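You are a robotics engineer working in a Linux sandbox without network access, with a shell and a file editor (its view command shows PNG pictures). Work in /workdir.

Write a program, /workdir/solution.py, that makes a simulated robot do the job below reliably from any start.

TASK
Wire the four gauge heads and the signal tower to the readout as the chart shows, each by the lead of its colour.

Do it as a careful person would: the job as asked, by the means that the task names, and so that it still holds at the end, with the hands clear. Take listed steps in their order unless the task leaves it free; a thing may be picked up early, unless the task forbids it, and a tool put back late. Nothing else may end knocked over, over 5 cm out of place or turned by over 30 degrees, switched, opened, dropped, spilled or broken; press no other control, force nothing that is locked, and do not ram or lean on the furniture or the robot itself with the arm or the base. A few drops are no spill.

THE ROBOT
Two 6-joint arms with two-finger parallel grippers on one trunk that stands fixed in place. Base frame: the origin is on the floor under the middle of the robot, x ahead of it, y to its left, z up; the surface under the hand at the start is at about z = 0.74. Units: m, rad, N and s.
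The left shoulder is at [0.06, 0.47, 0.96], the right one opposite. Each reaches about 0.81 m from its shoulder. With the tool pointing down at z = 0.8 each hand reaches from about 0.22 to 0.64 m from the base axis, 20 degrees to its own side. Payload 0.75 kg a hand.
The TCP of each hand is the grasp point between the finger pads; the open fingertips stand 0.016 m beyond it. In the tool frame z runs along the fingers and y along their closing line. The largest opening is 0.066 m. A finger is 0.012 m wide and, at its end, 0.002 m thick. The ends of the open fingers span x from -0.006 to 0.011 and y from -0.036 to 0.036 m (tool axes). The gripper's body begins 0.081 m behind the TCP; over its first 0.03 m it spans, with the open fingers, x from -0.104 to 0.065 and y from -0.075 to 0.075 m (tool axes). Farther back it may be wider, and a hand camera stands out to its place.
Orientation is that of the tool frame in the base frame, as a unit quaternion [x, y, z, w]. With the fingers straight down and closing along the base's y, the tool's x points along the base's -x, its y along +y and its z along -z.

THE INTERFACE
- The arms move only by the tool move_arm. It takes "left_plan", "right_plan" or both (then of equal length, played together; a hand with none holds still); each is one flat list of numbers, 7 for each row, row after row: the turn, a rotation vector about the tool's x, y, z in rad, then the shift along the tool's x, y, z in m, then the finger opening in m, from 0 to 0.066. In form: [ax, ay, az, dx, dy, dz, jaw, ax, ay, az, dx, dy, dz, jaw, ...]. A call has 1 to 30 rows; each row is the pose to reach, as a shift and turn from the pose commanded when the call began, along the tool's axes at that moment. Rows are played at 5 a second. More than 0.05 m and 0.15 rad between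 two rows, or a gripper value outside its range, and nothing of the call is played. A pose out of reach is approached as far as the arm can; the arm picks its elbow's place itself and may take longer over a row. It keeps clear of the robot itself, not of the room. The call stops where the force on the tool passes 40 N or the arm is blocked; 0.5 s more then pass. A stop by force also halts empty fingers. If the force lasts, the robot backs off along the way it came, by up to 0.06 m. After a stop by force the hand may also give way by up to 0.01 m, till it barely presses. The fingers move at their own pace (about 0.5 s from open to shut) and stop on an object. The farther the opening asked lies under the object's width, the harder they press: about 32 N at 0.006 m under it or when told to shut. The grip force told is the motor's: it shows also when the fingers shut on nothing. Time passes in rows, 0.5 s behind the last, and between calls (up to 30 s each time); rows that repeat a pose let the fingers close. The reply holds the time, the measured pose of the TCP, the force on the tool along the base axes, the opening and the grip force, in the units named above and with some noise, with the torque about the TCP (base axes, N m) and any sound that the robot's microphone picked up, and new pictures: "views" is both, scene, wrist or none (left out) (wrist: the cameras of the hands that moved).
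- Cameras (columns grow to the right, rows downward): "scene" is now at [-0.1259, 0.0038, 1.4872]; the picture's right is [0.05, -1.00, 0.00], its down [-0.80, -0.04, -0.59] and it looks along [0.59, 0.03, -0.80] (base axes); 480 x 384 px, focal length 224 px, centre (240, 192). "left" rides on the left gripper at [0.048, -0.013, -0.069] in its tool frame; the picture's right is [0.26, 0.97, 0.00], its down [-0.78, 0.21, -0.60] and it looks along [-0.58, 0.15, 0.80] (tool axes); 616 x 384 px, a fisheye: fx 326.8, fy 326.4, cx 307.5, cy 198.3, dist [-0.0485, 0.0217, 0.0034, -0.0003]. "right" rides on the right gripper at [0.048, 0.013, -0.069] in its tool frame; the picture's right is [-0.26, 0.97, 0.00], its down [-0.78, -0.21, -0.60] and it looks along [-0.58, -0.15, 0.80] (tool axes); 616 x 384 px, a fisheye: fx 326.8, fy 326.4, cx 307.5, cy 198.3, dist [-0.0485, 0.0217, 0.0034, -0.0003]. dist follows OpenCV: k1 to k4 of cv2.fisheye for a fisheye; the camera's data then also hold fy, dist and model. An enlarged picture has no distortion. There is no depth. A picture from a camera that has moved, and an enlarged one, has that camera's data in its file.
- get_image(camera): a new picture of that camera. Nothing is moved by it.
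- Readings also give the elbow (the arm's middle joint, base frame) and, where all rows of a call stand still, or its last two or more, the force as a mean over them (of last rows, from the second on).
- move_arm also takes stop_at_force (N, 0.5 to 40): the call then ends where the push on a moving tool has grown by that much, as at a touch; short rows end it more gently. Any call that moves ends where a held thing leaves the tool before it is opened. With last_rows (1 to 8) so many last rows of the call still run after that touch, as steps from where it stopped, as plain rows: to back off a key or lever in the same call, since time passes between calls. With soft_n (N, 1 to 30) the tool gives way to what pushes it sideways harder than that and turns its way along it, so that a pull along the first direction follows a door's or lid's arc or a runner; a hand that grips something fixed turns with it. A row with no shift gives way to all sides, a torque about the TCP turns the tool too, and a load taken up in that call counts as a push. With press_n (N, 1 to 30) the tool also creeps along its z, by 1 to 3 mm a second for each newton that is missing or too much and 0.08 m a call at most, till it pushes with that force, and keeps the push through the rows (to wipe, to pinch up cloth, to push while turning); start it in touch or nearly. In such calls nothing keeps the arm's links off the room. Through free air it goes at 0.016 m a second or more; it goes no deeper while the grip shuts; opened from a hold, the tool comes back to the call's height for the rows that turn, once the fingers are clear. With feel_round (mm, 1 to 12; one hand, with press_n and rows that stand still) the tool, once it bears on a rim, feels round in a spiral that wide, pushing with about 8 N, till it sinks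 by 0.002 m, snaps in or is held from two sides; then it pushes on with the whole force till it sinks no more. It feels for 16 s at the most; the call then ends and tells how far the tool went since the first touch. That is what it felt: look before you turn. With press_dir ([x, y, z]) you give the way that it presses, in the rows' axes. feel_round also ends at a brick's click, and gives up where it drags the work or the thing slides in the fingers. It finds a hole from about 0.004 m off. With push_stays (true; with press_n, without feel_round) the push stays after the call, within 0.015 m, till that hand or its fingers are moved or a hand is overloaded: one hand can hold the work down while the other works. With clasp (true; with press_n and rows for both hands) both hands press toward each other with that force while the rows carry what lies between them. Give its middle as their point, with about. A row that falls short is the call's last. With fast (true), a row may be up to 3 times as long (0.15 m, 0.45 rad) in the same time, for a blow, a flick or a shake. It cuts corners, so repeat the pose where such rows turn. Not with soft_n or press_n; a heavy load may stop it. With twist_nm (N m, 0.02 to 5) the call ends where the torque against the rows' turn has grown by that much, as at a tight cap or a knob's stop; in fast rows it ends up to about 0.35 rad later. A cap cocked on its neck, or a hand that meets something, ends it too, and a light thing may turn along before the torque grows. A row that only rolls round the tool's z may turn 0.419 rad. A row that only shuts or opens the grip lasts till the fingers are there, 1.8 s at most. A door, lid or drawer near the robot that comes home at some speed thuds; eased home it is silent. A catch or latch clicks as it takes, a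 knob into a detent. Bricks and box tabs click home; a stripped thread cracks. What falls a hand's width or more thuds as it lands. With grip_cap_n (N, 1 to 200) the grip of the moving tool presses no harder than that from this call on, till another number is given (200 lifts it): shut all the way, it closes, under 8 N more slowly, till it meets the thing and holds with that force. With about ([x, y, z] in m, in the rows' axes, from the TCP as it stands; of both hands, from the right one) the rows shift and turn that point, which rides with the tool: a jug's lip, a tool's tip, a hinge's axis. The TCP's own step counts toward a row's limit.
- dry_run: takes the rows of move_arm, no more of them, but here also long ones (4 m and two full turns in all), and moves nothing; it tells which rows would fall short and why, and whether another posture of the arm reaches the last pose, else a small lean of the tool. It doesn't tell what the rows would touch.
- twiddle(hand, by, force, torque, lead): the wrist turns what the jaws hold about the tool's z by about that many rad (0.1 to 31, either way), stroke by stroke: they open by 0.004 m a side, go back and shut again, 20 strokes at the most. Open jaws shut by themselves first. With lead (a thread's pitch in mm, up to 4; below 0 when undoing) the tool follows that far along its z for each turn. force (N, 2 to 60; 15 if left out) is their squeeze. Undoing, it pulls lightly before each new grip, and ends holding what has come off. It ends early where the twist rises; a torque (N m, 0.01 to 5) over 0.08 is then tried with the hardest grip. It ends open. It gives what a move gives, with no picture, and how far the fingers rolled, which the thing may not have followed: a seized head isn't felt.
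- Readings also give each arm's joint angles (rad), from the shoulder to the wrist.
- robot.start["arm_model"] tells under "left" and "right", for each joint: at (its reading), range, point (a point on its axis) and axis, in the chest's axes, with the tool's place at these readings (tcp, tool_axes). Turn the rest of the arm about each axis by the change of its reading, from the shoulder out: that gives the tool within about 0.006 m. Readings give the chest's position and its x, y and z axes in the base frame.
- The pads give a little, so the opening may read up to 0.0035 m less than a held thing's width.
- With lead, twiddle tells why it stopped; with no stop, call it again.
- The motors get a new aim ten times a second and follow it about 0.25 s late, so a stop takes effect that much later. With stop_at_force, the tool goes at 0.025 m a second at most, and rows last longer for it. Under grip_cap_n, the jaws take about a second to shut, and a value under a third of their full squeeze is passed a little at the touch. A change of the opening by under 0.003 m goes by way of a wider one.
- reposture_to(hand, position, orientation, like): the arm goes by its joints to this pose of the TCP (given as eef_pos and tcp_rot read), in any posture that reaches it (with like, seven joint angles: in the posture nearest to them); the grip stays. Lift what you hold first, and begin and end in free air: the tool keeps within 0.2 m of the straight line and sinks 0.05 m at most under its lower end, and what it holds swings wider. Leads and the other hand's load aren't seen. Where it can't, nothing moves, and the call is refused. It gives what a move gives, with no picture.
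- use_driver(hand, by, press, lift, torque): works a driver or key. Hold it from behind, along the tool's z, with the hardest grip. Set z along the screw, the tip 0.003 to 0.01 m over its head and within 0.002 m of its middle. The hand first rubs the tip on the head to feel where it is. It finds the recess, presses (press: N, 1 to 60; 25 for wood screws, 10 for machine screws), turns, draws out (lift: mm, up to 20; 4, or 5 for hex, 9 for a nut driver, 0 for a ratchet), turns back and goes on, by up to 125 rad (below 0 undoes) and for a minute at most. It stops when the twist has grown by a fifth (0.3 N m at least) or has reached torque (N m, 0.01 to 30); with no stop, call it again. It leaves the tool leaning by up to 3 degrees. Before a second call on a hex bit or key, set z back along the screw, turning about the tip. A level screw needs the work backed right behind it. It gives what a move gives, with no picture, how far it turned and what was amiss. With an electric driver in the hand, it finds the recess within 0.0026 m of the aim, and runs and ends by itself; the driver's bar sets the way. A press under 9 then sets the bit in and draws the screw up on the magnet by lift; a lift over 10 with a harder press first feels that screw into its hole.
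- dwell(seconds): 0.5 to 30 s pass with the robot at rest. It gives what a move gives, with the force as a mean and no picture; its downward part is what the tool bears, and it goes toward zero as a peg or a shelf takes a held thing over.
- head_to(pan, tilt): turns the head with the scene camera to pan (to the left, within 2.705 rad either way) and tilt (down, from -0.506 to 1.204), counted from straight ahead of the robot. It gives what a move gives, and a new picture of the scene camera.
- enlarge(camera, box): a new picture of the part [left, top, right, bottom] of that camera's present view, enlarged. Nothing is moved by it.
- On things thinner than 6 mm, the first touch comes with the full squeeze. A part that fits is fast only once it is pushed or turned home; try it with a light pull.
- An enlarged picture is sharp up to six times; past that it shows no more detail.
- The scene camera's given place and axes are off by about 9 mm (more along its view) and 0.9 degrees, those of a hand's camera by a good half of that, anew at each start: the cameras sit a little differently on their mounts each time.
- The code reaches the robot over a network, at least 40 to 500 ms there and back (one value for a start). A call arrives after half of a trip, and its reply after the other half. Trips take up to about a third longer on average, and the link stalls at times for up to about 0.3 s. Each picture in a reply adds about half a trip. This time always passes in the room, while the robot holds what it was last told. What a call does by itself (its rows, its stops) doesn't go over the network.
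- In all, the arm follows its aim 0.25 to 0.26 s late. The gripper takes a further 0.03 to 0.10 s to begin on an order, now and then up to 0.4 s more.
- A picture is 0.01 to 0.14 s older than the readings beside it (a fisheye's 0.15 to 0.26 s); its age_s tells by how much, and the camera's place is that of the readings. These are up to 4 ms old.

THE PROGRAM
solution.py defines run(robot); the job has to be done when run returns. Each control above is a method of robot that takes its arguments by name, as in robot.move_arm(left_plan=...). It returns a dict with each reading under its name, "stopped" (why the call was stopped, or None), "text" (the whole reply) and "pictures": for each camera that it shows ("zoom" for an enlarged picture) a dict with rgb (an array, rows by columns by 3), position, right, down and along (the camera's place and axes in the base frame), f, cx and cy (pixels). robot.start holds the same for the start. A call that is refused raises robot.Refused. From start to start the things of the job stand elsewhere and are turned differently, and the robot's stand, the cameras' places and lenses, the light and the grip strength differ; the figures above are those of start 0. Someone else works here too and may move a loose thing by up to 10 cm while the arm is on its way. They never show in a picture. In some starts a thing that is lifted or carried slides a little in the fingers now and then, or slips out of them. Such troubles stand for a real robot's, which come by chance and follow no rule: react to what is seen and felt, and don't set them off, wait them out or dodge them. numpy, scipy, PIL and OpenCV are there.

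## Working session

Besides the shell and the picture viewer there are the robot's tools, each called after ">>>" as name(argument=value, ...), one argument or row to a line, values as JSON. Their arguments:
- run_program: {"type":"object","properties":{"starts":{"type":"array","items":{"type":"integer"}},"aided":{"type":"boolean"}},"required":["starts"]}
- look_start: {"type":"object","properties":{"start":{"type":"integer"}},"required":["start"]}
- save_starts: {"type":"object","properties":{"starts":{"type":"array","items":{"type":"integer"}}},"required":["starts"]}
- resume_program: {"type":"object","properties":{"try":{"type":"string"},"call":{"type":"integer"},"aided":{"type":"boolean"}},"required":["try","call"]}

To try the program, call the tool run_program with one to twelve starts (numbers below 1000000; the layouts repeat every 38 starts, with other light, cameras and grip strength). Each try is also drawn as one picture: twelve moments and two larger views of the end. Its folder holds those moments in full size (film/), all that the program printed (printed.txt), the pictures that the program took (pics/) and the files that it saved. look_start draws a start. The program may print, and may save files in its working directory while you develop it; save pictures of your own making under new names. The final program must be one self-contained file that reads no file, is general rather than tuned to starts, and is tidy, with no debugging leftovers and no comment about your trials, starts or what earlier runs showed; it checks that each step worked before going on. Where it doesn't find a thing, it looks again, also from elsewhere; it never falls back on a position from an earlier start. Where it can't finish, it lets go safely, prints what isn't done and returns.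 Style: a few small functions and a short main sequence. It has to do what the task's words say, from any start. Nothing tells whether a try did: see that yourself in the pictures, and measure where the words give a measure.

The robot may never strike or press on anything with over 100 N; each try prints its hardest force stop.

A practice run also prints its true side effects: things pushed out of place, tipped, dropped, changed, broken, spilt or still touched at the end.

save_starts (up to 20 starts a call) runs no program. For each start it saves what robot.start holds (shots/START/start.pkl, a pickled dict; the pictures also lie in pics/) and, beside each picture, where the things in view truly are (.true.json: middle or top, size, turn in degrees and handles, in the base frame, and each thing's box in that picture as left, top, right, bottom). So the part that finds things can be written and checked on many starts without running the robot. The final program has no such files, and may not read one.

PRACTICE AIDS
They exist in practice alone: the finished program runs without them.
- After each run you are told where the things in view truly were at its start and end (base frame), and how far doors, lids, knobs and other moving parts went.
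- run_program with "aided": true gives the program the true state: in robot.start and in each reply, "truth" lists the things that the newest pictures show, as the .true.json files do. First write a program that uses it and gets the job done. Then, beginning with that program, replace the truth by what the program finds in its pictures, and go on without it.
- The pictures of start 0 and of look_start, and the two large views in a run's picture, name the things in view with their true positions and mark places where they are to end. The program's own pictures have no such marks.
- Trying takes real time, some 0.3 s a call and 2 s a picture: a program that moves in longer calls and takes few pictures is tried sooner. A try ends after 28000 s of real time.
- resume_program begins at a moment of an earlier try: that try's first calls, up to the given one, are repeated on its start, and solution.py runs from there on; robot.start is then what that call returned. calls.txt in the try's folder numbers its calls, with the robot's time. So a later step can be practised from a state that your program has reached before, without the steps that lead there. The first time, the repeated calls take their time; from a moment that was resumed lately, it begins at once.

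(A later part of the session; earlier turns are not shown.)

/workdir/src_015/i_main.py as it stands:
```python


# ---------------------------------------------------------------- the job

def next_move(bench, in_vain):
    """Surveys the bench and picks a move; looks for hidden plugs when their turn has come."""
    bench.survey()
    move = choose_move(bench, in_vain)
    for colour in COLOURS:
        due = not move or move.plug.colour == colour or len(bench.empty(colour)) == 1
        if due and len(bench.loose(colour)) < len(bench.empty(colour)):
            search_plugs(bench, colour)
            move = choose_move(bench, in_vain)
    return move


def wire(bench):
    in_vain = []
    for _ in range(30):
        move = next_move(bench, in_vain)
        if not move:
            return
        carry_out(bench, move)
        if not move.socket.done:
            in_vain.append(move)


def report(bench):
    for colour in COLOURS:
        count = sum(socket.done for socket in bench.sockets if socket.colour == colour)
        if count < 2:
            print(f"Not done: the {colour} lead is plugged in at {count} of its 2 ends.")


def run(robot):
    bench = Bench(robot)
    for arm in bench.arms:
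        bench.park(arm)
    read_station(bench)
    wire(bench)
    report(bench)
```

```bash
cd /workdir && ls && wc -l src/* && cat src/h_room.py src/i_main.py
```

```text
__pycache__
an1.py
an10.py
an11.py
an2.py
an3.py
an4.py
an5.py
an6.py
an7.py
an8.py
an9.py
body1.py
body2.py
build.sh
crop.py
dev.py
drift.py
e1.py
e2.py
e3.py
e4.py
e5.py
ed.py
ev.py
exp_arm.py
exp_arm2.py
exp_base.py
exp_kin.py
exp_lag.py
exp_press.py
exp_survey.py
fin.py
last.py
mkexp.py
mock.py
mont.py
ms.py
mv.sh
pics
runs
seg.sh
sh.sh
shots
shots.py
sm.sh
socks.py
solution.py
src
src_015
src_024
st.py
start0
sv.py
t0.py
t1.py
t10.py
t11.py
t12.py
t13.py
t14.py
t15.py
t2.py
t20.py
t21.py
t22.py
t23.py
t24.py
t25.py
t26.py
t27.py
t3.py
t4.py
t5.py
t6.py
t7.py
t8.py
t9.py
tmp
trace.py
  115 src/a_geometry.py
  410 src/b_vision.py
  160 src/c_arm.py
   88 src/d_calibration.py
  228 src/e_bench.py
  226 src/f_plan.py
  173 src/g_job.py
  215 src/h_room.py
   52 src/i_main.py
 1667 total


# ---------------------------------------------------------------- moving a head out of the way

MOST_SHIFT, MOST_TURN = 0.043, np.radians(24)      # how far from its place a head may be left
TIP, SWINGS = 0.14, np.radians([7.5, 15, 22.5, 30, 37.5])
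HANDLE_GRIPS = [(tilt / 30, pose(tilt=tilt) @ pose(-0.005, 0, -0.01)) for tilt in (0, 12, 24, 36, 45)]


@dataclass(eq=False)
class Walk:
    """A head goes through poses in steps: each tips it on one foot and swings it by an angle."""
    cost: float
    head: Socket
    steps: list
    poses: list

    @property
    def to(self):
        return self.poses[-1]


def handle_of(head):
    """Where the fingers take a head: by its lamp, or by the arm on its post."""
    return pose(0.045, 0, 0.104) if head.shape == TOWER else pose(0.05, 0, 0.08)


def outward(foot):
    return unit((foot - HEAD_MIDDLE) * (1, 1, 0))


def swung(foot, angle, tip=0.0):
    """A head's motion in its own frame when it is tipped on a foot and swung round it."""
    return frame((0, 0, angle), foot) @ frame(tip * np.cross((0, 0, 1), outward(foot))) @ frame(place=-foot)


def straying(head, at):
    """The share of the allowed shift or turn that a head has used up at this pose."""
    change = inverse(head.origin) @ at
    return max(np.linalg.norm(apply(change, HEAD_MIDDLE) - HEAD_MIDDLE) / MOST_SHIFT,
               abs(np.radians(yaw_of(change))) / MOST_TURN)


def body_of(head):
    """Points on a head's housing, on its plug if that is in, and on the hand that holds it."""
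    depth, half, top = head.shape[0][1]
    return np.vstack([lattice(np.linspace(0, depth, 7), np.linspace(-half, half, 7), (-0.02, top - 0.003)),
                      apply(handle_of(head) @ HANDLE_GRIPS[0][1], hand_points(0.04)), PLUG_POINTS * head.done])


def walks(bench, head, leeway):
    """The poses that a head can get to without meeting anything, each by the fewest steps."""
    body, (depth, half, _) = body_of(head), head.shape[0][1]
    boxes = [box for box in others_than(bench, head, {}) if clearance(apply(head.at, body), [box]) < 0.1]
    feet = lattice((0.005, depth - 0.005), (0.005 - half, half - 0.005), (TABLE_Z - SOCKET_Z,))
    steps = [(foot, way * angle) for foot in feet for way in (-1, 1) for angle in SWINGS]
    tipped, upright = (np.array([swung(*step, tip) for step in steps]) for tip in (TIP, 0))
    limit, found, seen = max(leeway, straying(head, head.at)) + 0.6, [Walk(0, head, [], [head.at])], set()
    for walk in found:
        moves = walk.to @ tipped
        rooms = clearance(body @ moves[:, :3, :3].swapaxes(1, 2) + moves[:, None, :3, 3], [PLATFORM, *boxes])
        for k in np.flatnonzero(np.minimum.accumulate(rooms.reshape(-1, len(SWINGS)), 1) > 0.003):
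            to = walk.to @ upright[k]
            cell = (*np.round(apply(to, HEAD_MIDDLE) / (0.008 * limit - 0.004)), round(yaw_of(to)))
            if cell not in seen and straying(head, to) < limit:
                seen.add(cell)
                found.append(Walk(walk.cost + 0.15, head, [*walk.steps, steps[k]], [*walk.poses, to]))
    return [walk for walk in found[1:] if straying(head, walk.to) < leeway]


def tightness(bench, at, boxes):
    """What it costs to plug in there; where the hand does not fit, this grows with the overlap."""
    if hold := cheapest(socket_holds(bench.arms, at, boxes)):
        return hold.cost
    leans = [at @ frame((roll, 0, 0), (-PIN - STANDOFF, 0, 0)) for roll in np.radians(range(-48, 49, 12))]
    hands = [lean @ grip for lean in leans for _, grip in GRIPS[::3]]
    points = np.array([np.vstack([apply(hand, hand_points(AJAR)), apply(leans[4], PLUG_POINTS)]) for hand in hands])
    gaps = clearance(points[:, :, None], [TABLE, *(box for box in boxes if 0 < distance(box[0], at) < 0.25)])
    overlaps = np.sqrt(np.maximum(1 - gaps / 0.012, 0).sum(1))
    return next((8 + overlaps[k] for k in np.argsort(overlaps)
                 if any(arm.posture(hands[k]) is not None for arm in bench.arms)), 30)


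def trouble(bench, head, moved):
    """How much is amiss with a head: far from its place or its port, on a lead, or no room before its socket."""
    at = moved.get(head, head.at)
    housing = [(at, *head.shape[0])]
    port = next(port for port in bench.ports if port.colour == head.colour)
    total = np.interp(straying(head, at), (0, 0.7, 1, 1.15, 2.4), (0, 0.5, 2.5, 8, 14))
    total += sum(1.5 * ramp(clearance(apply(plug.at, PLUG_POINTS), housing), 0.03, 0.01) for plug in bench.plugs)
    for colour in filter(bench.empty, bench.courses):
        gap = clearance(bench.courses[colour], housing)
        total += np.interp(gap, (-0.03, -0.008, -0.001, 0.005, 0.012), (33, 25, 3, 0.7, 0))
    if bench.empty(head.colour):
        total += 15 * ramp(distance(at @ pose(-0.05), port.at @ pose(-0.05)) / CABLE, 0.74, 0.9) ** 2
    return total + (0 if head.done else 2 * tightness(bench, at, bench.obstacles(moved)))


def total_trouble(bench, heads, moved, total, limit=np.inf):
    """Adds the heads' troubles to a total, but only till that passes a limit."""
    for head in heads:
        total += trouble(bench, head, moved) if total < limit else 0
    return total


def others_than(bench, head, moved):
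    return [box for box in bench.obstacles(moved) if box[0] is not moved.get(head, head.at)]


def handle_holds(bench, head, poses):
    """How an arm can hold and tip a head at these poses; the round lamp may be taken from the side."""
    handle, middle = handle_of(head), np.array(HEAD_MIDDLE)
    tips = [swung(middle + (way * middle[0], 0, TABLE_Z - SOCKET_Z), 0, TIP) for way in (1, -1)]
    way = [inverse(head.at @ handle) @ at @ tip @ handle for at in poses[::-1] for tip in tips] + [pose(z=0.055)]
    grips = [(cost + abs(yaw) / 100, pose(yaw=yaw) @ grip) for cost, grip in HANDLE_GRIPS
             for yaw in ((0, -30, 30) if head.shape == TOWER else (0,))]
    return holds(bench.arms, grips, head.at @ handle, way, (0,), others_than(bench, head, {}), 0.05)


def stands_free(bench, head, moved):
    room = clearance(apply(moved[head], body_of(head)), others_than(bench, head, moved))
    return room > 0.008 and straying(head, moved[head]) < 2.4


def arrange(bench, heads):
    """New poses for some of these heads that leave the least trouble, found by a random search."""
    rng = np.random.default_rng(0)
    walkers = [head for head in heads if head.shape != LOW_HEAD and head.patience > 0]
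    best = [(total_trouble(bench, heads, {}, 0), {})] * 12
    for width in np.geomspace(1.0, 0.08, 1000 * len(walkers)):
        moved = dict(best[rng.integers(len(best))][1])
        for head in rng.choice(walkers, rng.integers(1, 3)):
            x, y, turn = rng.normal(0, width, 3) * (MOST_SHIFT, MOST_SHIFT, MOST_TURN)
            moved[head] = pose(x, y) @ moved.get(head, head.at) @ swung(np.array(HEAD_MIDDLE), turn)
            if rng.random() < 0.1:
                del moved[head]
        if moved and all(stands_free(bench, head, moved) for head in moved):
            total = total_trouble(bench, heads, moved, 1.8 * len(moved), best[-1][0])
            if total < best[-1][0] and all(any(handle_holds(bench, head, [head.at, moved[head]])) for head in moved):
                best = sorted([*best[:-1], (total, moved)], key=lambda entry: entry[0])
    return best[0][1]


def choose_walk(bench, troubled):
    """The walk of that head or of one near it that best leads to a good arrangement, or None."""
    near = sorted((head for head in bench.heads if distance(head.at, troubled.at) < 0.19),
                  key=lambda head: head is not troubled)
    goals, options = arrange(bench, near), []
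    for walker, goal in goals.items():
        least = total_trouble(bench, near, goals | {walker: walker.at}, -1)
        for walk in walks(bench, walker, max(1, straying(walker, goal) + 0.1)):
            if distance(walk.to, goal) < 0.03:
                walk.cost = total_trouble(bench, near, goals | {walker: walk.to}, walk.cost, least)
                if walk.cost < least and any(handle_holds(bench, walker, walk.poses)):
                    least = walk.cost
                    options.append(walk)
    return cheapest(options)


def swing(arm, head, foot, angle):
    """Tips the held head on one foot, swings it round that foot and sets it down."""
    at, grip, force = head.at, inverse(head.at) @ arm.hand, 5 if head.shape == TOWER else 7.5

    def lead(stages, force):
        hands = [at @ swung(foot, *stage) @ grip for stage in stages]
        way = (at @ swung(foot, stages[-1][0]))[:3, :3] @ outward(foot)
        arm.follow(hands, push=force * way)
        return (hands[-1] - arm.hand)[:3, 3] @ way

    stages = [(0, TIP / 3), (0, 2 * TIP / 3), (0, TIP)]
    while lead(stages, force) > 0.004:
        stages, force = stages[-2:], force + 1.5
        if force > 15:
            raise Setback("a head in the way does not tip")
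    for angles in np.array_split(np.linspace(0, angle, 7)[1:], 2):
        lead([(part, TIP) for part in angles], force)
    lead([(angle, 2 * TIP / 3), (angle, TIP / 3), (angle, 0)], 0.6 * force)
    lead([(angle, 0)], 0)
    head.at = pose(*(arm.hand @ inverse(grip))[:2, 3], SOCKET_Z, yaw_of(arm.hand @ inverse(grip)))
    if distance(head.at, at @ swung(foot, angle)) > 0.012:
        raise Setback("a head in the way did not follow the hand")


def walk_head(bench, walk, hold):
    arm, hand, head = hold.arm, hold.at @ hold.grip, walk.head
    arm.jaw = WIDE
    bench.travel(arm, pose(z=0.055) @ hand)
    for height in (0.04, 0.025, 0.012, 0):
        arm.go(pose(z=height) @ hand, learn=0.7)
    arm.grip(SHUT)
    head.lost = True
    if arm.opening < 0.0155:
        raise Setback("the fingers missed the head in the way")
    for foot, angle in walk.steps:
        swing(arm, head, foot, angle)
    head.lost = False


def make_room(bench):
    """Moves one head that blocks a socket or stands on a lead, or puts one back; False if none has to."""
    for head in bench.heads:
        amiss = trouble(bench, head, {})
        if amiss < head.bearable:
            continue
        if walk := choose_walk(bench, head):
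            hold = cheapest(handle_holds(bench, walk.head, walk.poses))
            walk.head.patience -= 1
            try:
                walk_head(bench, walk, hold)
            except Setback as setback:
                print(f"Looking again: {setback}.")
            withdraw(bench, hold.arm)
            return True
        head.bearable = min(amiss + 1, 12) if straying(head, head.at) < 1.06 else head.bearable
    return False


# ---------------------------------------------------------------- the job

MOST_MOVES = 45


def next_move(bench, in_vain):
    """The next move of the first lead that has one; a lead that keeps failing waits till last."""
    for colour in sorted(lead_order(bench), key=lambda c: sum(move.plug.colour == c for move in in_vain) // 6):
        search_plugs(bench, colour)
        if move := choose_move(bench, colour, in_vain):
            return move
    return None


def wire(bench):
    """One move at a time, with a fresh look at the bench before the first and after each."""
    in_vain = []
    bench.survey()
    for _ in range(MOST_MOVES):
        search_heads(bench)
        if not make_room(bench):
            move = next_move(bench, in_vain)
            if not move:
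                return
            carry_out(bench, move)
            if not move.socket.done:
                in_vain.append(move)
        bench.survey()


def report(bench):
    for colour in COLOURS:
        count = sum(socket.done for socket in bench.sockets if socket.colour == colour)
        if count < 2:
            print(f"Not done: the {colour} lead is plugged in at {count} of its 2 ends.")


def run(robot):
    bench = Bench(robot)
    for _ in range(3):
        try:
            if not any(socket.colour for socket in bench.sockets):
                read_station(bench)
            wire(bench)
            break
        except (Setback, robot.Refused) as setback:
            print(f"Beginning anew: {setback}.")
            for arm in bench.arms:
                withdraw(bench, arm)
    report(bench)
```

```bash
cd /workdir && cat src/e_bench.py src/f_plan.py
```

```text
# ---------------------------------------------------------------- the bench

TABLE = (np.eye(4), (0, -1, 0), (1, 1, TABLE_Z))
PLATFORM = (np.eye(4), (-0.3, -0.8, 0.6), (PLATFORM_EDGE, 0.8, PLATFORM_Z))


class Bench:
    """The arms, the sockets and what the scene camera last saw."""

    def __init__(self, robot):
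        self.robot = robot
        self.arms = [Arm(robot, "left"), Arm(robot, "right")]
        self.overview = robot.head_to(pan=0, tilt=0.9)["pictures"]["scene"]
        self.camera_error = np.zeros(6)
        self.ports, self.heads, self.plugs = [], [], []
        self.readout = self.top = None
        self.courses = {}

    @property
    def camera(self):
        return given_pose(self.overview) @ frame(*np.split(self.camera_error, 2))

    @property
    def sockets(self):
        return self.ports + self.heads

    def empty(self, colour):
        return [socket for socket in self.sockets if socket.colour == colour and not socket.done]

    def loose(self, colour):
        return [plug for plug in self.plugs if plug.colour == colour]

    def devices(self, moved=()):
        """Boxes round the devices; moved gives the poses of those heads that are to stand elsewhere."""
        places = {head: head.at for head in self.heads} | dict(moved)
        boxes = [(at, *box) for head, at in places.items() for box in head.shape]
        return boxes if self.readout is None else [(self.readout, *READOUT_SHAPE), *boxes]

    def obstacles(self, moved=()):
        return [PLATFORM, *self.devices(moved), *((s.at, *PLUG_SHAPE) for s in self.sockets if s.done)]

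    def photograph(self, far_point):
        """A sharp picture of the bench up to a point, put together from enlargements."""
        self.overview = self.robot.get_image(camera="scene")["pictures"]["scene"]
        whole, tile = View(self.overview, self.camera), np.array([80, 64])
        corners = whole.project([(0.2, 0.5, TABLE_Z), (0.2, -0.5, TABLE_Z), far_point])
        counts = np.ceil(np.ptp(corners, axis=0) / tile).astype(int)
        first = np.array([corners[:2, 0].mean(), corners[:2, 1].mean()]) - counts * tile * (0.5, 1)
        first = np.clip(first.astype(int), 0, whole.rgb.shape[1::-1] - counts * tile)
        pictures, tiles = [], []
        for left, top in first + lattice(*map(range, counts))[:, :2].astype(int) * tile:
            box = np.r_[left, top, (left, top) + tile]
            pictures.append(self.robot.enlarge(camera="scene", box=box.tolist())["pictures"]["zoom"])
            rgb = pictures[-1]["rgb"].astype(np.float32)
            small = cv2.resize(rgb, tile, interpolation=cv2.INTER_AREA).sum(2) + 1
            gains = whole.rgb[box[1]:box[3], box[0]:box[2]].sum(2) / small
            tiles.append(rgb * np.median(gains[small >= small.mean()]))
        rgb = np.hstack([np.vstack(column) for column in np.split(np.array(tiles), counts[0])])
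        return View({**pictures[0], "rgb": rgb}, self.camera)

    def travel(self, arm, goal, lowest=0.9, load=np.zeros((0, 3))):
        """Takes the hand to a pose by the shortest way that keeps clear of things."""
        start, last = arm.hand, arm.posture(goal)
        if last is None:
            raise Setback(f"out of the {arm.side} arm's reach")
        points, boxes = np.vstack([hand_points(max(arm.opening, arm.jaw)), load]), self.obstacles()
        turns = [arm.hand_at(angles) for angles in np.linspace(arm.angles, last, 9)]
        turning = 8 * max(np.linalg.norm(turn_of(inverse(a) @ b)) for a, b in zip(turns, turns[1:]))
        step = 0.03 if len(load) else 0.044

        def way(height, back):
            up, over = (frame(place=(0, 0, max(0, height - end[2, 3]))) @ end for end in (start, goal))
            leave, arrive = up[:3, 3] - (back, 0, 0), over[:3, 3] - back * levelled(goal)[:3, 0]
            count = int(max(np.linalg.norm(arrive - leave) / step, turning / 0.125)) + 2
            across = [frame(turn_of(arm.hand_at(angles)), place) for angles, place
                      in zip(np.linspace(arm.angles, last, count), np.linspace(leave, arrive, count))]
            stops = [start, up, *across, over, goal]
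            return [hand for a, b in zip(stops, stops[1:]) if np.abs(a - b).max() > 1e-3
                    for hand in between(a, b, step)] or [goal]

        def cost(path):
            crowding = sum(max(0, 1 - clearance(apply(hand, points), boxes) / 0.015) ** 3 for hand in path)
            overreach = 30 * max(0, max(np.linalg.norm(arm.wrist(hand)) for hand in path) - REACH)
            return crowding + overreach + sum(distance(a, b) for a, b in zip([start] + path, path))

        arm.follow(min((way(lowest + rise, back) for rise in (0, 0.03, 0.06, 0.1, 0.14)
                        for back in (0, 0.04, 0.09)), key=cost), learn=0.8)
        if distance(arm.hand, goal) > (0.025 if arm.aim_known else 0.1):
            raise Setback(f"the {arm.side} hand did not arrive")

    def park(self, arm):
        self.travel(arm, pose(0.28, 0.5 * arm.sign, 1.03), 0.93)
        if not arm.aim_known:
            arm.renew_aim()

    def tour(self, arm, hands, until=bool):
        """Halts at each of those poses that the hand can safely take, then parks it."""
        arm.jaw = WIDE
        for hand in hands:
            free = clearance(apply(hand, hand_points(WIDE)), self.obstacles()) > 0.025
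            if not until() and free and arm.posture(hand) is not None:
                self.travel(arm, hand, 0.88)
                yield arm.angles
        self.park(arm)

    def align_ports(self, seen):
        """Places the readout and all its sockets by those that were seen."""
        sides = {port: PORT_PITCH * ((len(self.ports) - 1) / 2 - k) for k, port in enumerate(self.ports)}
        self.readout = levelled(facing(seen[0], seen[-1])) @ pose(y=-(sides[seen[0]] + sides[seen[-1]]) / 2)
        for port, side in sides.items():
            port.at = self.readout @ pose(y=side)

    def recognise(self, found):
        """Takes sockets that were seen empty for known ones, by label and place; returns the others."""
        scores = np.array([[word_match(new.word, old.word) + 0.5 * (distance(new.at, old.at) < 0.02 + 0.02 * old.lost)
                            - distance(new.at, old.at) - (new.ring is not old.ring)
                            for old in self.sockets] for new in found]).reshape(-1, len(self.sockets))
        seen = {self.sockets[old]: found[new] for new, old in zip(*linear_sum_assignment(scores, maximize=True))
                if scores[new, old] > 0.68}
        for socket, sight in seen.items():
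            socket.at, socket.done, socket.lost = sight.at, False, False
        if seen.keys() & self.ports:
            self.align_ports([port for port in self.ports if port in seen])
        return [sight for sight in found if sight not in seen.values()]

    def survey(self):
        """Looks where the sockets and the loose plugs are now, and which sockets are empty."""
        view = self.photograph((max(s.at[0, 3] for s in self.sockets) + 0.03, 0, SOCKET_Z + 0.04))
        self.recognise(find_sockets(view))
        self.plugs = []
        self.top = self.note_plugs(view)
        if not any(socket.done for socket in self.sockets):
            self.courses |= {colour: course(self.loose(colour)) for colour in COLOURS if len(self.loose(colour)) == 2}

    def note_plugs(self, view):
        top = TopView(view, [PLATFORM, *self.devices()])
        for colour in filter(self.empty, COLOURS):
            known = [(s.at, 0.026) for s in self.sockets if s.done and s.colour == colour]
            known += [(plug.at, 0.014) for plug in self.loose(colour)]
            taken = [(view.on_level(view.project(middle_of(at)), TopView.CORNER[2]), reach) for at, reach in known]
            fresh = [at for at in top.plugs(colour)
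                     if all(np.linalg.norm(middle_of(at) - place) > reach for place, reach in taken)
                     and clearance(middle_of(at)[None], self.devices()) > 0.002]
            for at in fresh[:2 - len(taken)]:
                at = fit_plug(view, colour, at, (0, 0, 0.06, 0.0015, 0.0015, 0))[0]
                self.plugs.append(Plug(at, colour, top))
        return top


def assign_colours(bench, chart):
    for end, sockets in enumerate((bench.heads, bench.ports)):
        scores = [[word_match(chart[colour][end], socket.word) if colour in chart else 0.6
                   for colour in COLOURS] for socket in sockets]
        for k, colour in zip(*linear_sum_assignment(scores, maximize=True)):
            sockets[k].colour = COLOURS[colour]


def search_heads(bench):
    """Looks with the hand cameras for the sockets of heads that the scene camera does not show."""
    def complete():
        return sum(not head.lost for head in bench.heads) >= len(COLOURS)

    lost = [head.at for head in bench.heads if head.lost]
    for arm in sorted(bench.arms, key=lambda arm: -arm.sign * (lost[0][1, 3] if lost else -1)):
        own = sorted((head for head in bench.heads if arm.sign * (head.at - bench.readout)[1, 3] > 0),
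                     key=lambda head: -arm.sign * head.at[1, 3])
        places = lost + [head.at @ pose(x, y) for x, y in ((0.12, 0), (0, 0.11), (0, -0.11)) for head in own]
        hands = [place @ pose(yaw=yaw * arm.sign) @ pose(-0.11, 0, 0.155, tilt=22)
                 for place in places for yaw in (-45, -20, 40)]
        if not complete():
            for _ in bench.tour(arm, hands, until=complete):
                found = find_sockets(arm.look_at(apply(arm.hand, (0.045, 0, -0.185)), 0.24))
                fresh = [socket for socket in bench.recognise([s for s in found if s.ring is HEAD_RING])
                         if clearance(apply(socket.at, [HEAD_MIDDLE]), bench.devices()) > 0.02]
                bench.heads += fresh[:len(COLOURS) - len(bench.heads)]
    for head in bench.heads:
        head.lost = False


def search_chart(bench, chart):
    """Reads further rows of the chart with the hand cameras."""
    for arm in bench.arms:
        hands = [bench.readout @ pose(-0.03, side * arm.sign, 0.27, -100 * side * arm.sign, 0, 55)
                 for side in (0.05, 0.15)]
        if len(chart) < len(COLOURS) - 1:
            for _ in bench.tour(arm, hands):
                view = arm.look_at(apply(bench.readout, (0.2, 0, 0.16)), 0.4)
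                chart = read_chart(view, bench.readout) | chart
    return chart


def search_plugs(bench, colour):
    """Looks along the bench with the hand cameras, beginning where most of that lead shows."""
    def complete():
        return len(bench.loose(colour)) >= len(bench.empty(colour))

    shown = (bench.top.maps[colour] * bench.top.inland)[:, :350].sum(1) + 1e-6
    near = TopView.CORNER[1] + np.average(np.arange(len(shown)), weights=shown) / 1000
    for arm in sorted(bench.arms, key=lambda arm: -arm.sign * near):
        hands = [pose(0.29, y * arm.sign, 0.9, -90 * arm.sign)
                 for y in sorted((0.08, 0.2, 0.32, 0.44, 0.56), key=lambda y: abs(y - 0.05 - arm.sign * near))]
        if not complete():
            for _ in bench.tour(arm, hands, until=complete):
                bench.note_plugs(arm.look())


def read_station(bench):
    """Finds the sockets, and from the chart which colour of lead each is to get."""
    for arm in bench.arms:
        bench.park(arm)
    view = bench.photograph((0.85, 0, 1.05))
    sockets = find_sockets(view)
    bench.ports, bench.heads = find_ports(view, sockets), [s for s in sockets if s.ring is HEAD_RING]
    if len(bench.ports) != len(COLOURS) or not bench.heads:
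        raise Setback("the readout's sockets are not all in view")
    calibrate(bench)
    bench.align_ports(bench.ports)
    view.camera = bench.camera
    chart = search_chart(bench, read_chart(view, bench.readout))
    if len(chart) < len(COLOURS) - 1:
        raise Setback("the chart could not be read")
    search_heads(bench)
    assign_colours(bench, chart)
    bench.heads = [head for head in bench.heads if head.colour]
    for head in bench.heads:
        head.origin = head.at.copy()


# ---------------------------------------------------------------- choosing what to do next

STANDOFF, CABLE_STEP = 0.014, 0.007
PLUG_POINTS = lattice((PIN, 0, -0.015, -0.03, -0.045), (-0.006, 0.006), (-0.007,))
FINGER_ROOM = lattice(np.linspace(-0.024, -0.006, 7), (-0.016, -0.012, 0.012, 0.016))
# The hand's poses in the plug's frame, each with what it costs: for plugging in, and for shifting.
GRIPS = [(abs(tilt - 23) / 20, pose(-back, 0, -0.0044, tilt=tilt))
         for tilt, back in ((23, 0.02), (15, 0.021), (29, 0.019), (36, 0.018))]
ANY_GRIPS = [(cost + (yaw > 0), pose(-BODY / 2, yaw=yaw) @ pose(BODY / 2) @ grip) for yaw in (0, 180)
             for cost, grip in GRIPS + [(1, pose(-0.018, 0, -0.0044))]]


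@dataclass(eq=False)
class Hold:
    """How an arm holds a plug at one place; at is the plug's frame there, rolled with the hand."""
    cost: float
    arm: Arm
    grip: np.ndarray
    at: np.ndarray
    roll: float


@dataclass(eq=False)
class Move:
    """What is done with a plug next, on its way to a socket: connect, hand_over or tug."""
    cost: float
    action: Callable
    plug: Plug
    pick: Hold
    place: Hold
    socket: Socket


def holds(arms, grips, at, approach, rolls, boxes, opening=AJAR):
    """For each grip and arm, the best lean round a frame's x axis with which the hand fits there."""
    steps = np.array([[at @ frame((np.radians(roll), 0, 0)) @ step for step in approach] for roll in rolls])
    boxes = [box for box in boxes if clearance(at[None, :3, 3], [box]) < 0.2]
    for cost, grip in grips:
        hands = steps @ grip
        points = hand_points(opening) @ hands[..., :3, :3].swapaxes(2, 3) + hands[..., None, :3, 3]
        rooms = np.broadcast_to(clearance(points.reshape(len(rolls), -1, 3), boxes), len(rolls))
        costs = cost + 3 * ramp(rooms, 0.012, 0) ** 2 + (np.array(rolls) / max(*rolls, 1)) ** 2
        for arm in arms:
            for k in np.argsort(costs):
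                if rooms[k] > 0.001 and all(arm.posture(hand) is not None for hand in hands[k]):
                    yield Hold(costs[k], arm, grip, at @ pose(roll=rolls[k]), rolls[k])
                    break


def cheapest(options):
    return min(options, key=lambda option: option.cost, default=None)


def bench_holds(arms, grips, at, boxes):
    return holds(arms, grips, at, (pose(), pose(z=0.045)), range(-24, 25, 8), boxes)


def socket_holds(arms, at, boxes):
    approach = (pose(-0.004), pose(-PIN - STANDOFF))
    free = clearance(apply(at @ approach[1], PLUG_POINTS), boxes) > 0.001
    return holds(arms, GRIPS, at, approach, range(-48, 49, 8), boxes) if free else []


def tangle(plug):
    """How much other leads lie on a plug, or where the fingers come down beside it."""
    top = plug.top
    total = top.mean(top.clutter, plug.at, FINGER_ROOM)
    for colour in set(COLOURS) - {plug.colour}:
        rear = -0.025 if colour == "black" else -0.045
        total += 2 * top.mean(top.maps[colour], plug.at, lattice(np.linspace(rear, 0.012, 20), (-0.002, 0, 0.002)))
    return total


def curve_between(a, b, length):
    """A smooth curve of that length, seen from above, that leaves both frames backward."""
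    t = np.linspace(0, 1, 30)
    weights = np.transpose([(1 - t) ** 3, 3 * t * (1 - t) ** 2, 3 * t ** 2 * (1 - t), t ** 3])
    curves = [weights @ np.vstack([apply(a, ends), apply(b, ends[::-1])])[:, :2]
              for bulge in np.arange(0.01, 0.36, 0.005) for ends in [lattice((0, -bulge), (0,))]]
    return min(np.float32(curves), key=lambda curve: abs(cv2.arcLength(curve, False) - length))


def route(bench, colour):
    """Roughly the curve in which a lead lies once both its ends are in."""
    a, b = ([socket.at @ pose(-BODY - BOOT) for socket in bench.sockets if socket.colour == colour] * 2)[:2]
    return curve_between(a, b, CABLE)


def underfoot(socket, plugs, reach):
    """How many of these plugs lie where a lead that leaves the socket comes down."""
    return sum(ramp(distance(plug.at, socket.at @ pose(-0.04)), reach, reach / 2) for plug in plugs)


def hindrance(bench, colour):
    """How much a lead, once it is in, would lie on the other leads' plugs and before their sockets."""
    curve, others = route(bench, colour), [plug for plug in bench.plugs if plug.colour != colour]
    plugs = [cv2.pointPolygonTest(curve, middle_of(plug.at)[:2], True) for plug in others]
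    sockets = [cv2.pointPolygonTest(curve, apply(socket.at, (-0.03, 0, 0))[:2], True)
               for socket in bench.sockets if socket.colour != colour and not socket.done]
    tautness = np.linalg.norm(curve[0] - curve[-1]) / CABLE
    return (tautness * (ramp(np.array(plugs), -0.08, -0.01).sum() + ramp(np.abs(sockets), 0.04, 0.02).sum())
            + sum(underfoot(socket, others, 0.12) for socket in bench.empty(colour)))


def stopover(bench, move):
    """A free place on the bench where one hand can lay the plug for the one that plugs it in."""
    boxes, around = bench.obstacles(), lattice(np.linspace(-0.045, 0.025, 24), np.linspace(-0.025, 0.025, 17))
    anchors = [s.at @ pose(-0.05) for s in bench.sockets if s.done and s.colour == move.plug.colour]

    def cost(spot):
        turn = np.linalg.norm(turn_of(inverse(move.plug.at) @ spot))
        return (12 * (1 - bench.top.mean(bench.top.bare, spot, around)) + 0.4 * turn
                + 2 * distance(spot, move.plug.at) + 4 * abs(spot[1, 3] - move.socket.at[1, 3]))

    spots = [pose(x, y, TABLE_Z + PLUG_RADIUS, yaw) for x, y, yaw
             in lattice(np.arange(0.28, 0.5, 0.03), np.arange(-0.42, 0.43, 0.03), range(-90, 91, 30))]
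    spots = [spot for spot in spots if 0.04 < distance(spot, move.plug.at) < 0.45
             and all(distance(spot, anchor) < 0.7 * CABLE for anchor in anchors)]
    for spot in sorted(spots, key=cost):
        if clearance(apply(spot, PLUG_POINTS), boxes) > 0.05:
            ways = [cheapest(holds([hold.arm], [(0, hold.grip)], spot, (pose(), pose(0.015, 0, 0.045)), (0, -8, 8), boxes))
                    for hold in (move.pick, move.place)]
            if all(ways):
                return ways[0]
    return None


def cable_of(plug):
    """Frames along the cable that leaves a plug, x pointing back to the plug."""
    def shown(at):
        return plug.top.mean(plug.top.maps[plug.colour], at, lattice(np.linspace(-0.024, -0.002, 12), (-0.001, 0.001)))

    at = plug.at @ pose(-BODY - BOOT)
    while shown(at := max((at @ pose(yaw=yaw) for yaw in range(-30, 31, 5)), key=shown)) > 0.15:
        at = at @ pose(-CABLE_STEP)
        yield at


def course(plugs):
    """Points over a loose lead: as far as it shows from either plug, and bridged where it is hidden.

    A lead that looks too long from above is raised over something; then only its ends count.
    """
    steps = int(0.8 * CABLE / CABLE_STEP)
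    short, long = sorted(([plug.at @ pose(-BODY - BOOT), *list(itertools.islice(cable_of(plug), steps))[:-2]]
                          for plug in plugs), key=len)
    short = short[:steps // 2]
    long = long[:steps - len(short)]
    hidden = CABLE - CABLE_STEP * (len(short) + len(long) - 2)
    points = [*curve_between(short[-1], long[-1], hidden), *(at[:2, 3] for at in short + long)]
    if distance(short[-1], long[-1]) > hidden:
        points = [plug.at[:2, 3] for plug in plugs]
    return np.insert(points, 2, SOCKET_Z, 1)


def tugs(bench, plug):
    """Moves that draw a plug by its cable out of where it lies."""
    boxes, top = bench.obstacles(), plug.top
    for at in itertools.islice(cable_of(plug), 0, 16, 2):
        pick = cheapest(bench_holds(bench.arms, ANY_GRIPS, at @ pose(z=-0.005), boxes))
        for yaw, length in itertools.product((-50, -25, 0, 25, 50), (0.05, 0.07, 0.09) if pick else ()):
            shift = frame(place=-length * (at @ pose(yaw=yaw))[:3, 0])
            place = cheapest(holds([pick.arm], [(0, pick.grip)], shift @ at, [pose()], (0, -16, 16), boxes))
            if place:
                cramp = ramp(clearance(apply(shift @ plug.at, PLUG_POINTS), boxes), 0.06, 0.01)
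                clutter = tangle(Plug(shift @ plug.at, plug.colour, top)) + top.mean(top.clutter, at, FINGER_ROOM)
                clutter += 0.5 * ramp(top.mean(top.maps[plug.colour], at, lattice((-0.02, -0.014), (0,))), 0.6, 0.2)
                cost = 3.5 + (pick.cost + place.cost) / 2 + 8 * clutter + 3 * cramp + abs(yaw) / 80
                yield Move(cost + 5 * distance(at, plug.at), tug, plug, pick, place, bench.empty(plug.colour)[0])


def plug_moves(bench, plug, ways):
    """All moves for one plug; ways holds for each empty socket how a hand fits there."""
    picks = list(bench_holds(bench.arms, ANY_GRIPS, plug.at, bench.obstacles()))
    others = [other for other in bench.plugs if other is not plug]
    costs = {socket: 4 * distance(plug.at, socket.at) + 3 * underfoot(socket, others, 0.08)
             for socket in ways if ways[socket]}
    for socket, cost in costs.items():
        for pick, place in itertools.product(picks, ways[socket]):
            direct = pick.arm is place.arm and np.allclose(pick.grip, place.grip)
            yield Move(cost + 12 * tangle(plug) + pick.cost + place.cost + 2.5 * (not direct),
                       connect if direct else hand_over, plug, pick, place, socket)
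    for move in tugs(bench, plug) if costs else ():
        move.cost += min(cost + cheapest(ways[socket]).cost for socket, cost in costs.items())
        yield move


def repetition(move, earlier):
    """How much a move is like an earlier one that left its socket empty."""
    if move.plug.colour != earlier.plug.colour or move.action is not earlier.action:
        return 0
    return (0.5 * (move.socket is earlier.socket) + 0.5 * (move.pick.arm is earlier.pick.arm)
            + 0.5 * (move.pick.grip is earlier.pick.grip) + 1.5 * (distance(move.pick.at, earlier.pick.at) < 0.01)
            + 1.0 * (move.action is not connect))


def lead_order(bench):
    """The colours still to do: a lead that is begun comes first, then what hinders least."""
    def cost(colour):
        missing = max(len(bench.empty(colour)) - len(bench.loose(colour)), 0)
        return (20 * len(bench.empty(colour)) + 3 * hindrance(bench, colour)
                + 5 * sum(map(tangle, bench.loose(colour))) + missing)

    return sorted(filter(bench.empty, COLOURS), key=cost)


def choose_move(bench, colour, in_vain):
    """The best next move for one lead, or None."""
    ways = {socket: list(socket_holds(bench.arms, socket.at, bench.obstacles())) for socket in bench.empty(colour)}
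    moves = []
    for plug in bench.loose(colour):
        for move in plug_moves(bench, plug, ways):
            move.cost += sum(repetition(move, earlier) for earlier in in_vain)
            moves.append(move)
    stuck = set()
    for move in sorted(moves, key=lambda move: move.cost):
        if move.action is not hand_over:
            return move
        if (move.plug, move.pick.arm, move.place.arm) not in stuck:
            stuck.add((move.plug, move.pick.arm, move.place.arm))
            move.place = stopover(bench, move)
            if move.place:
                return move
    return None
```

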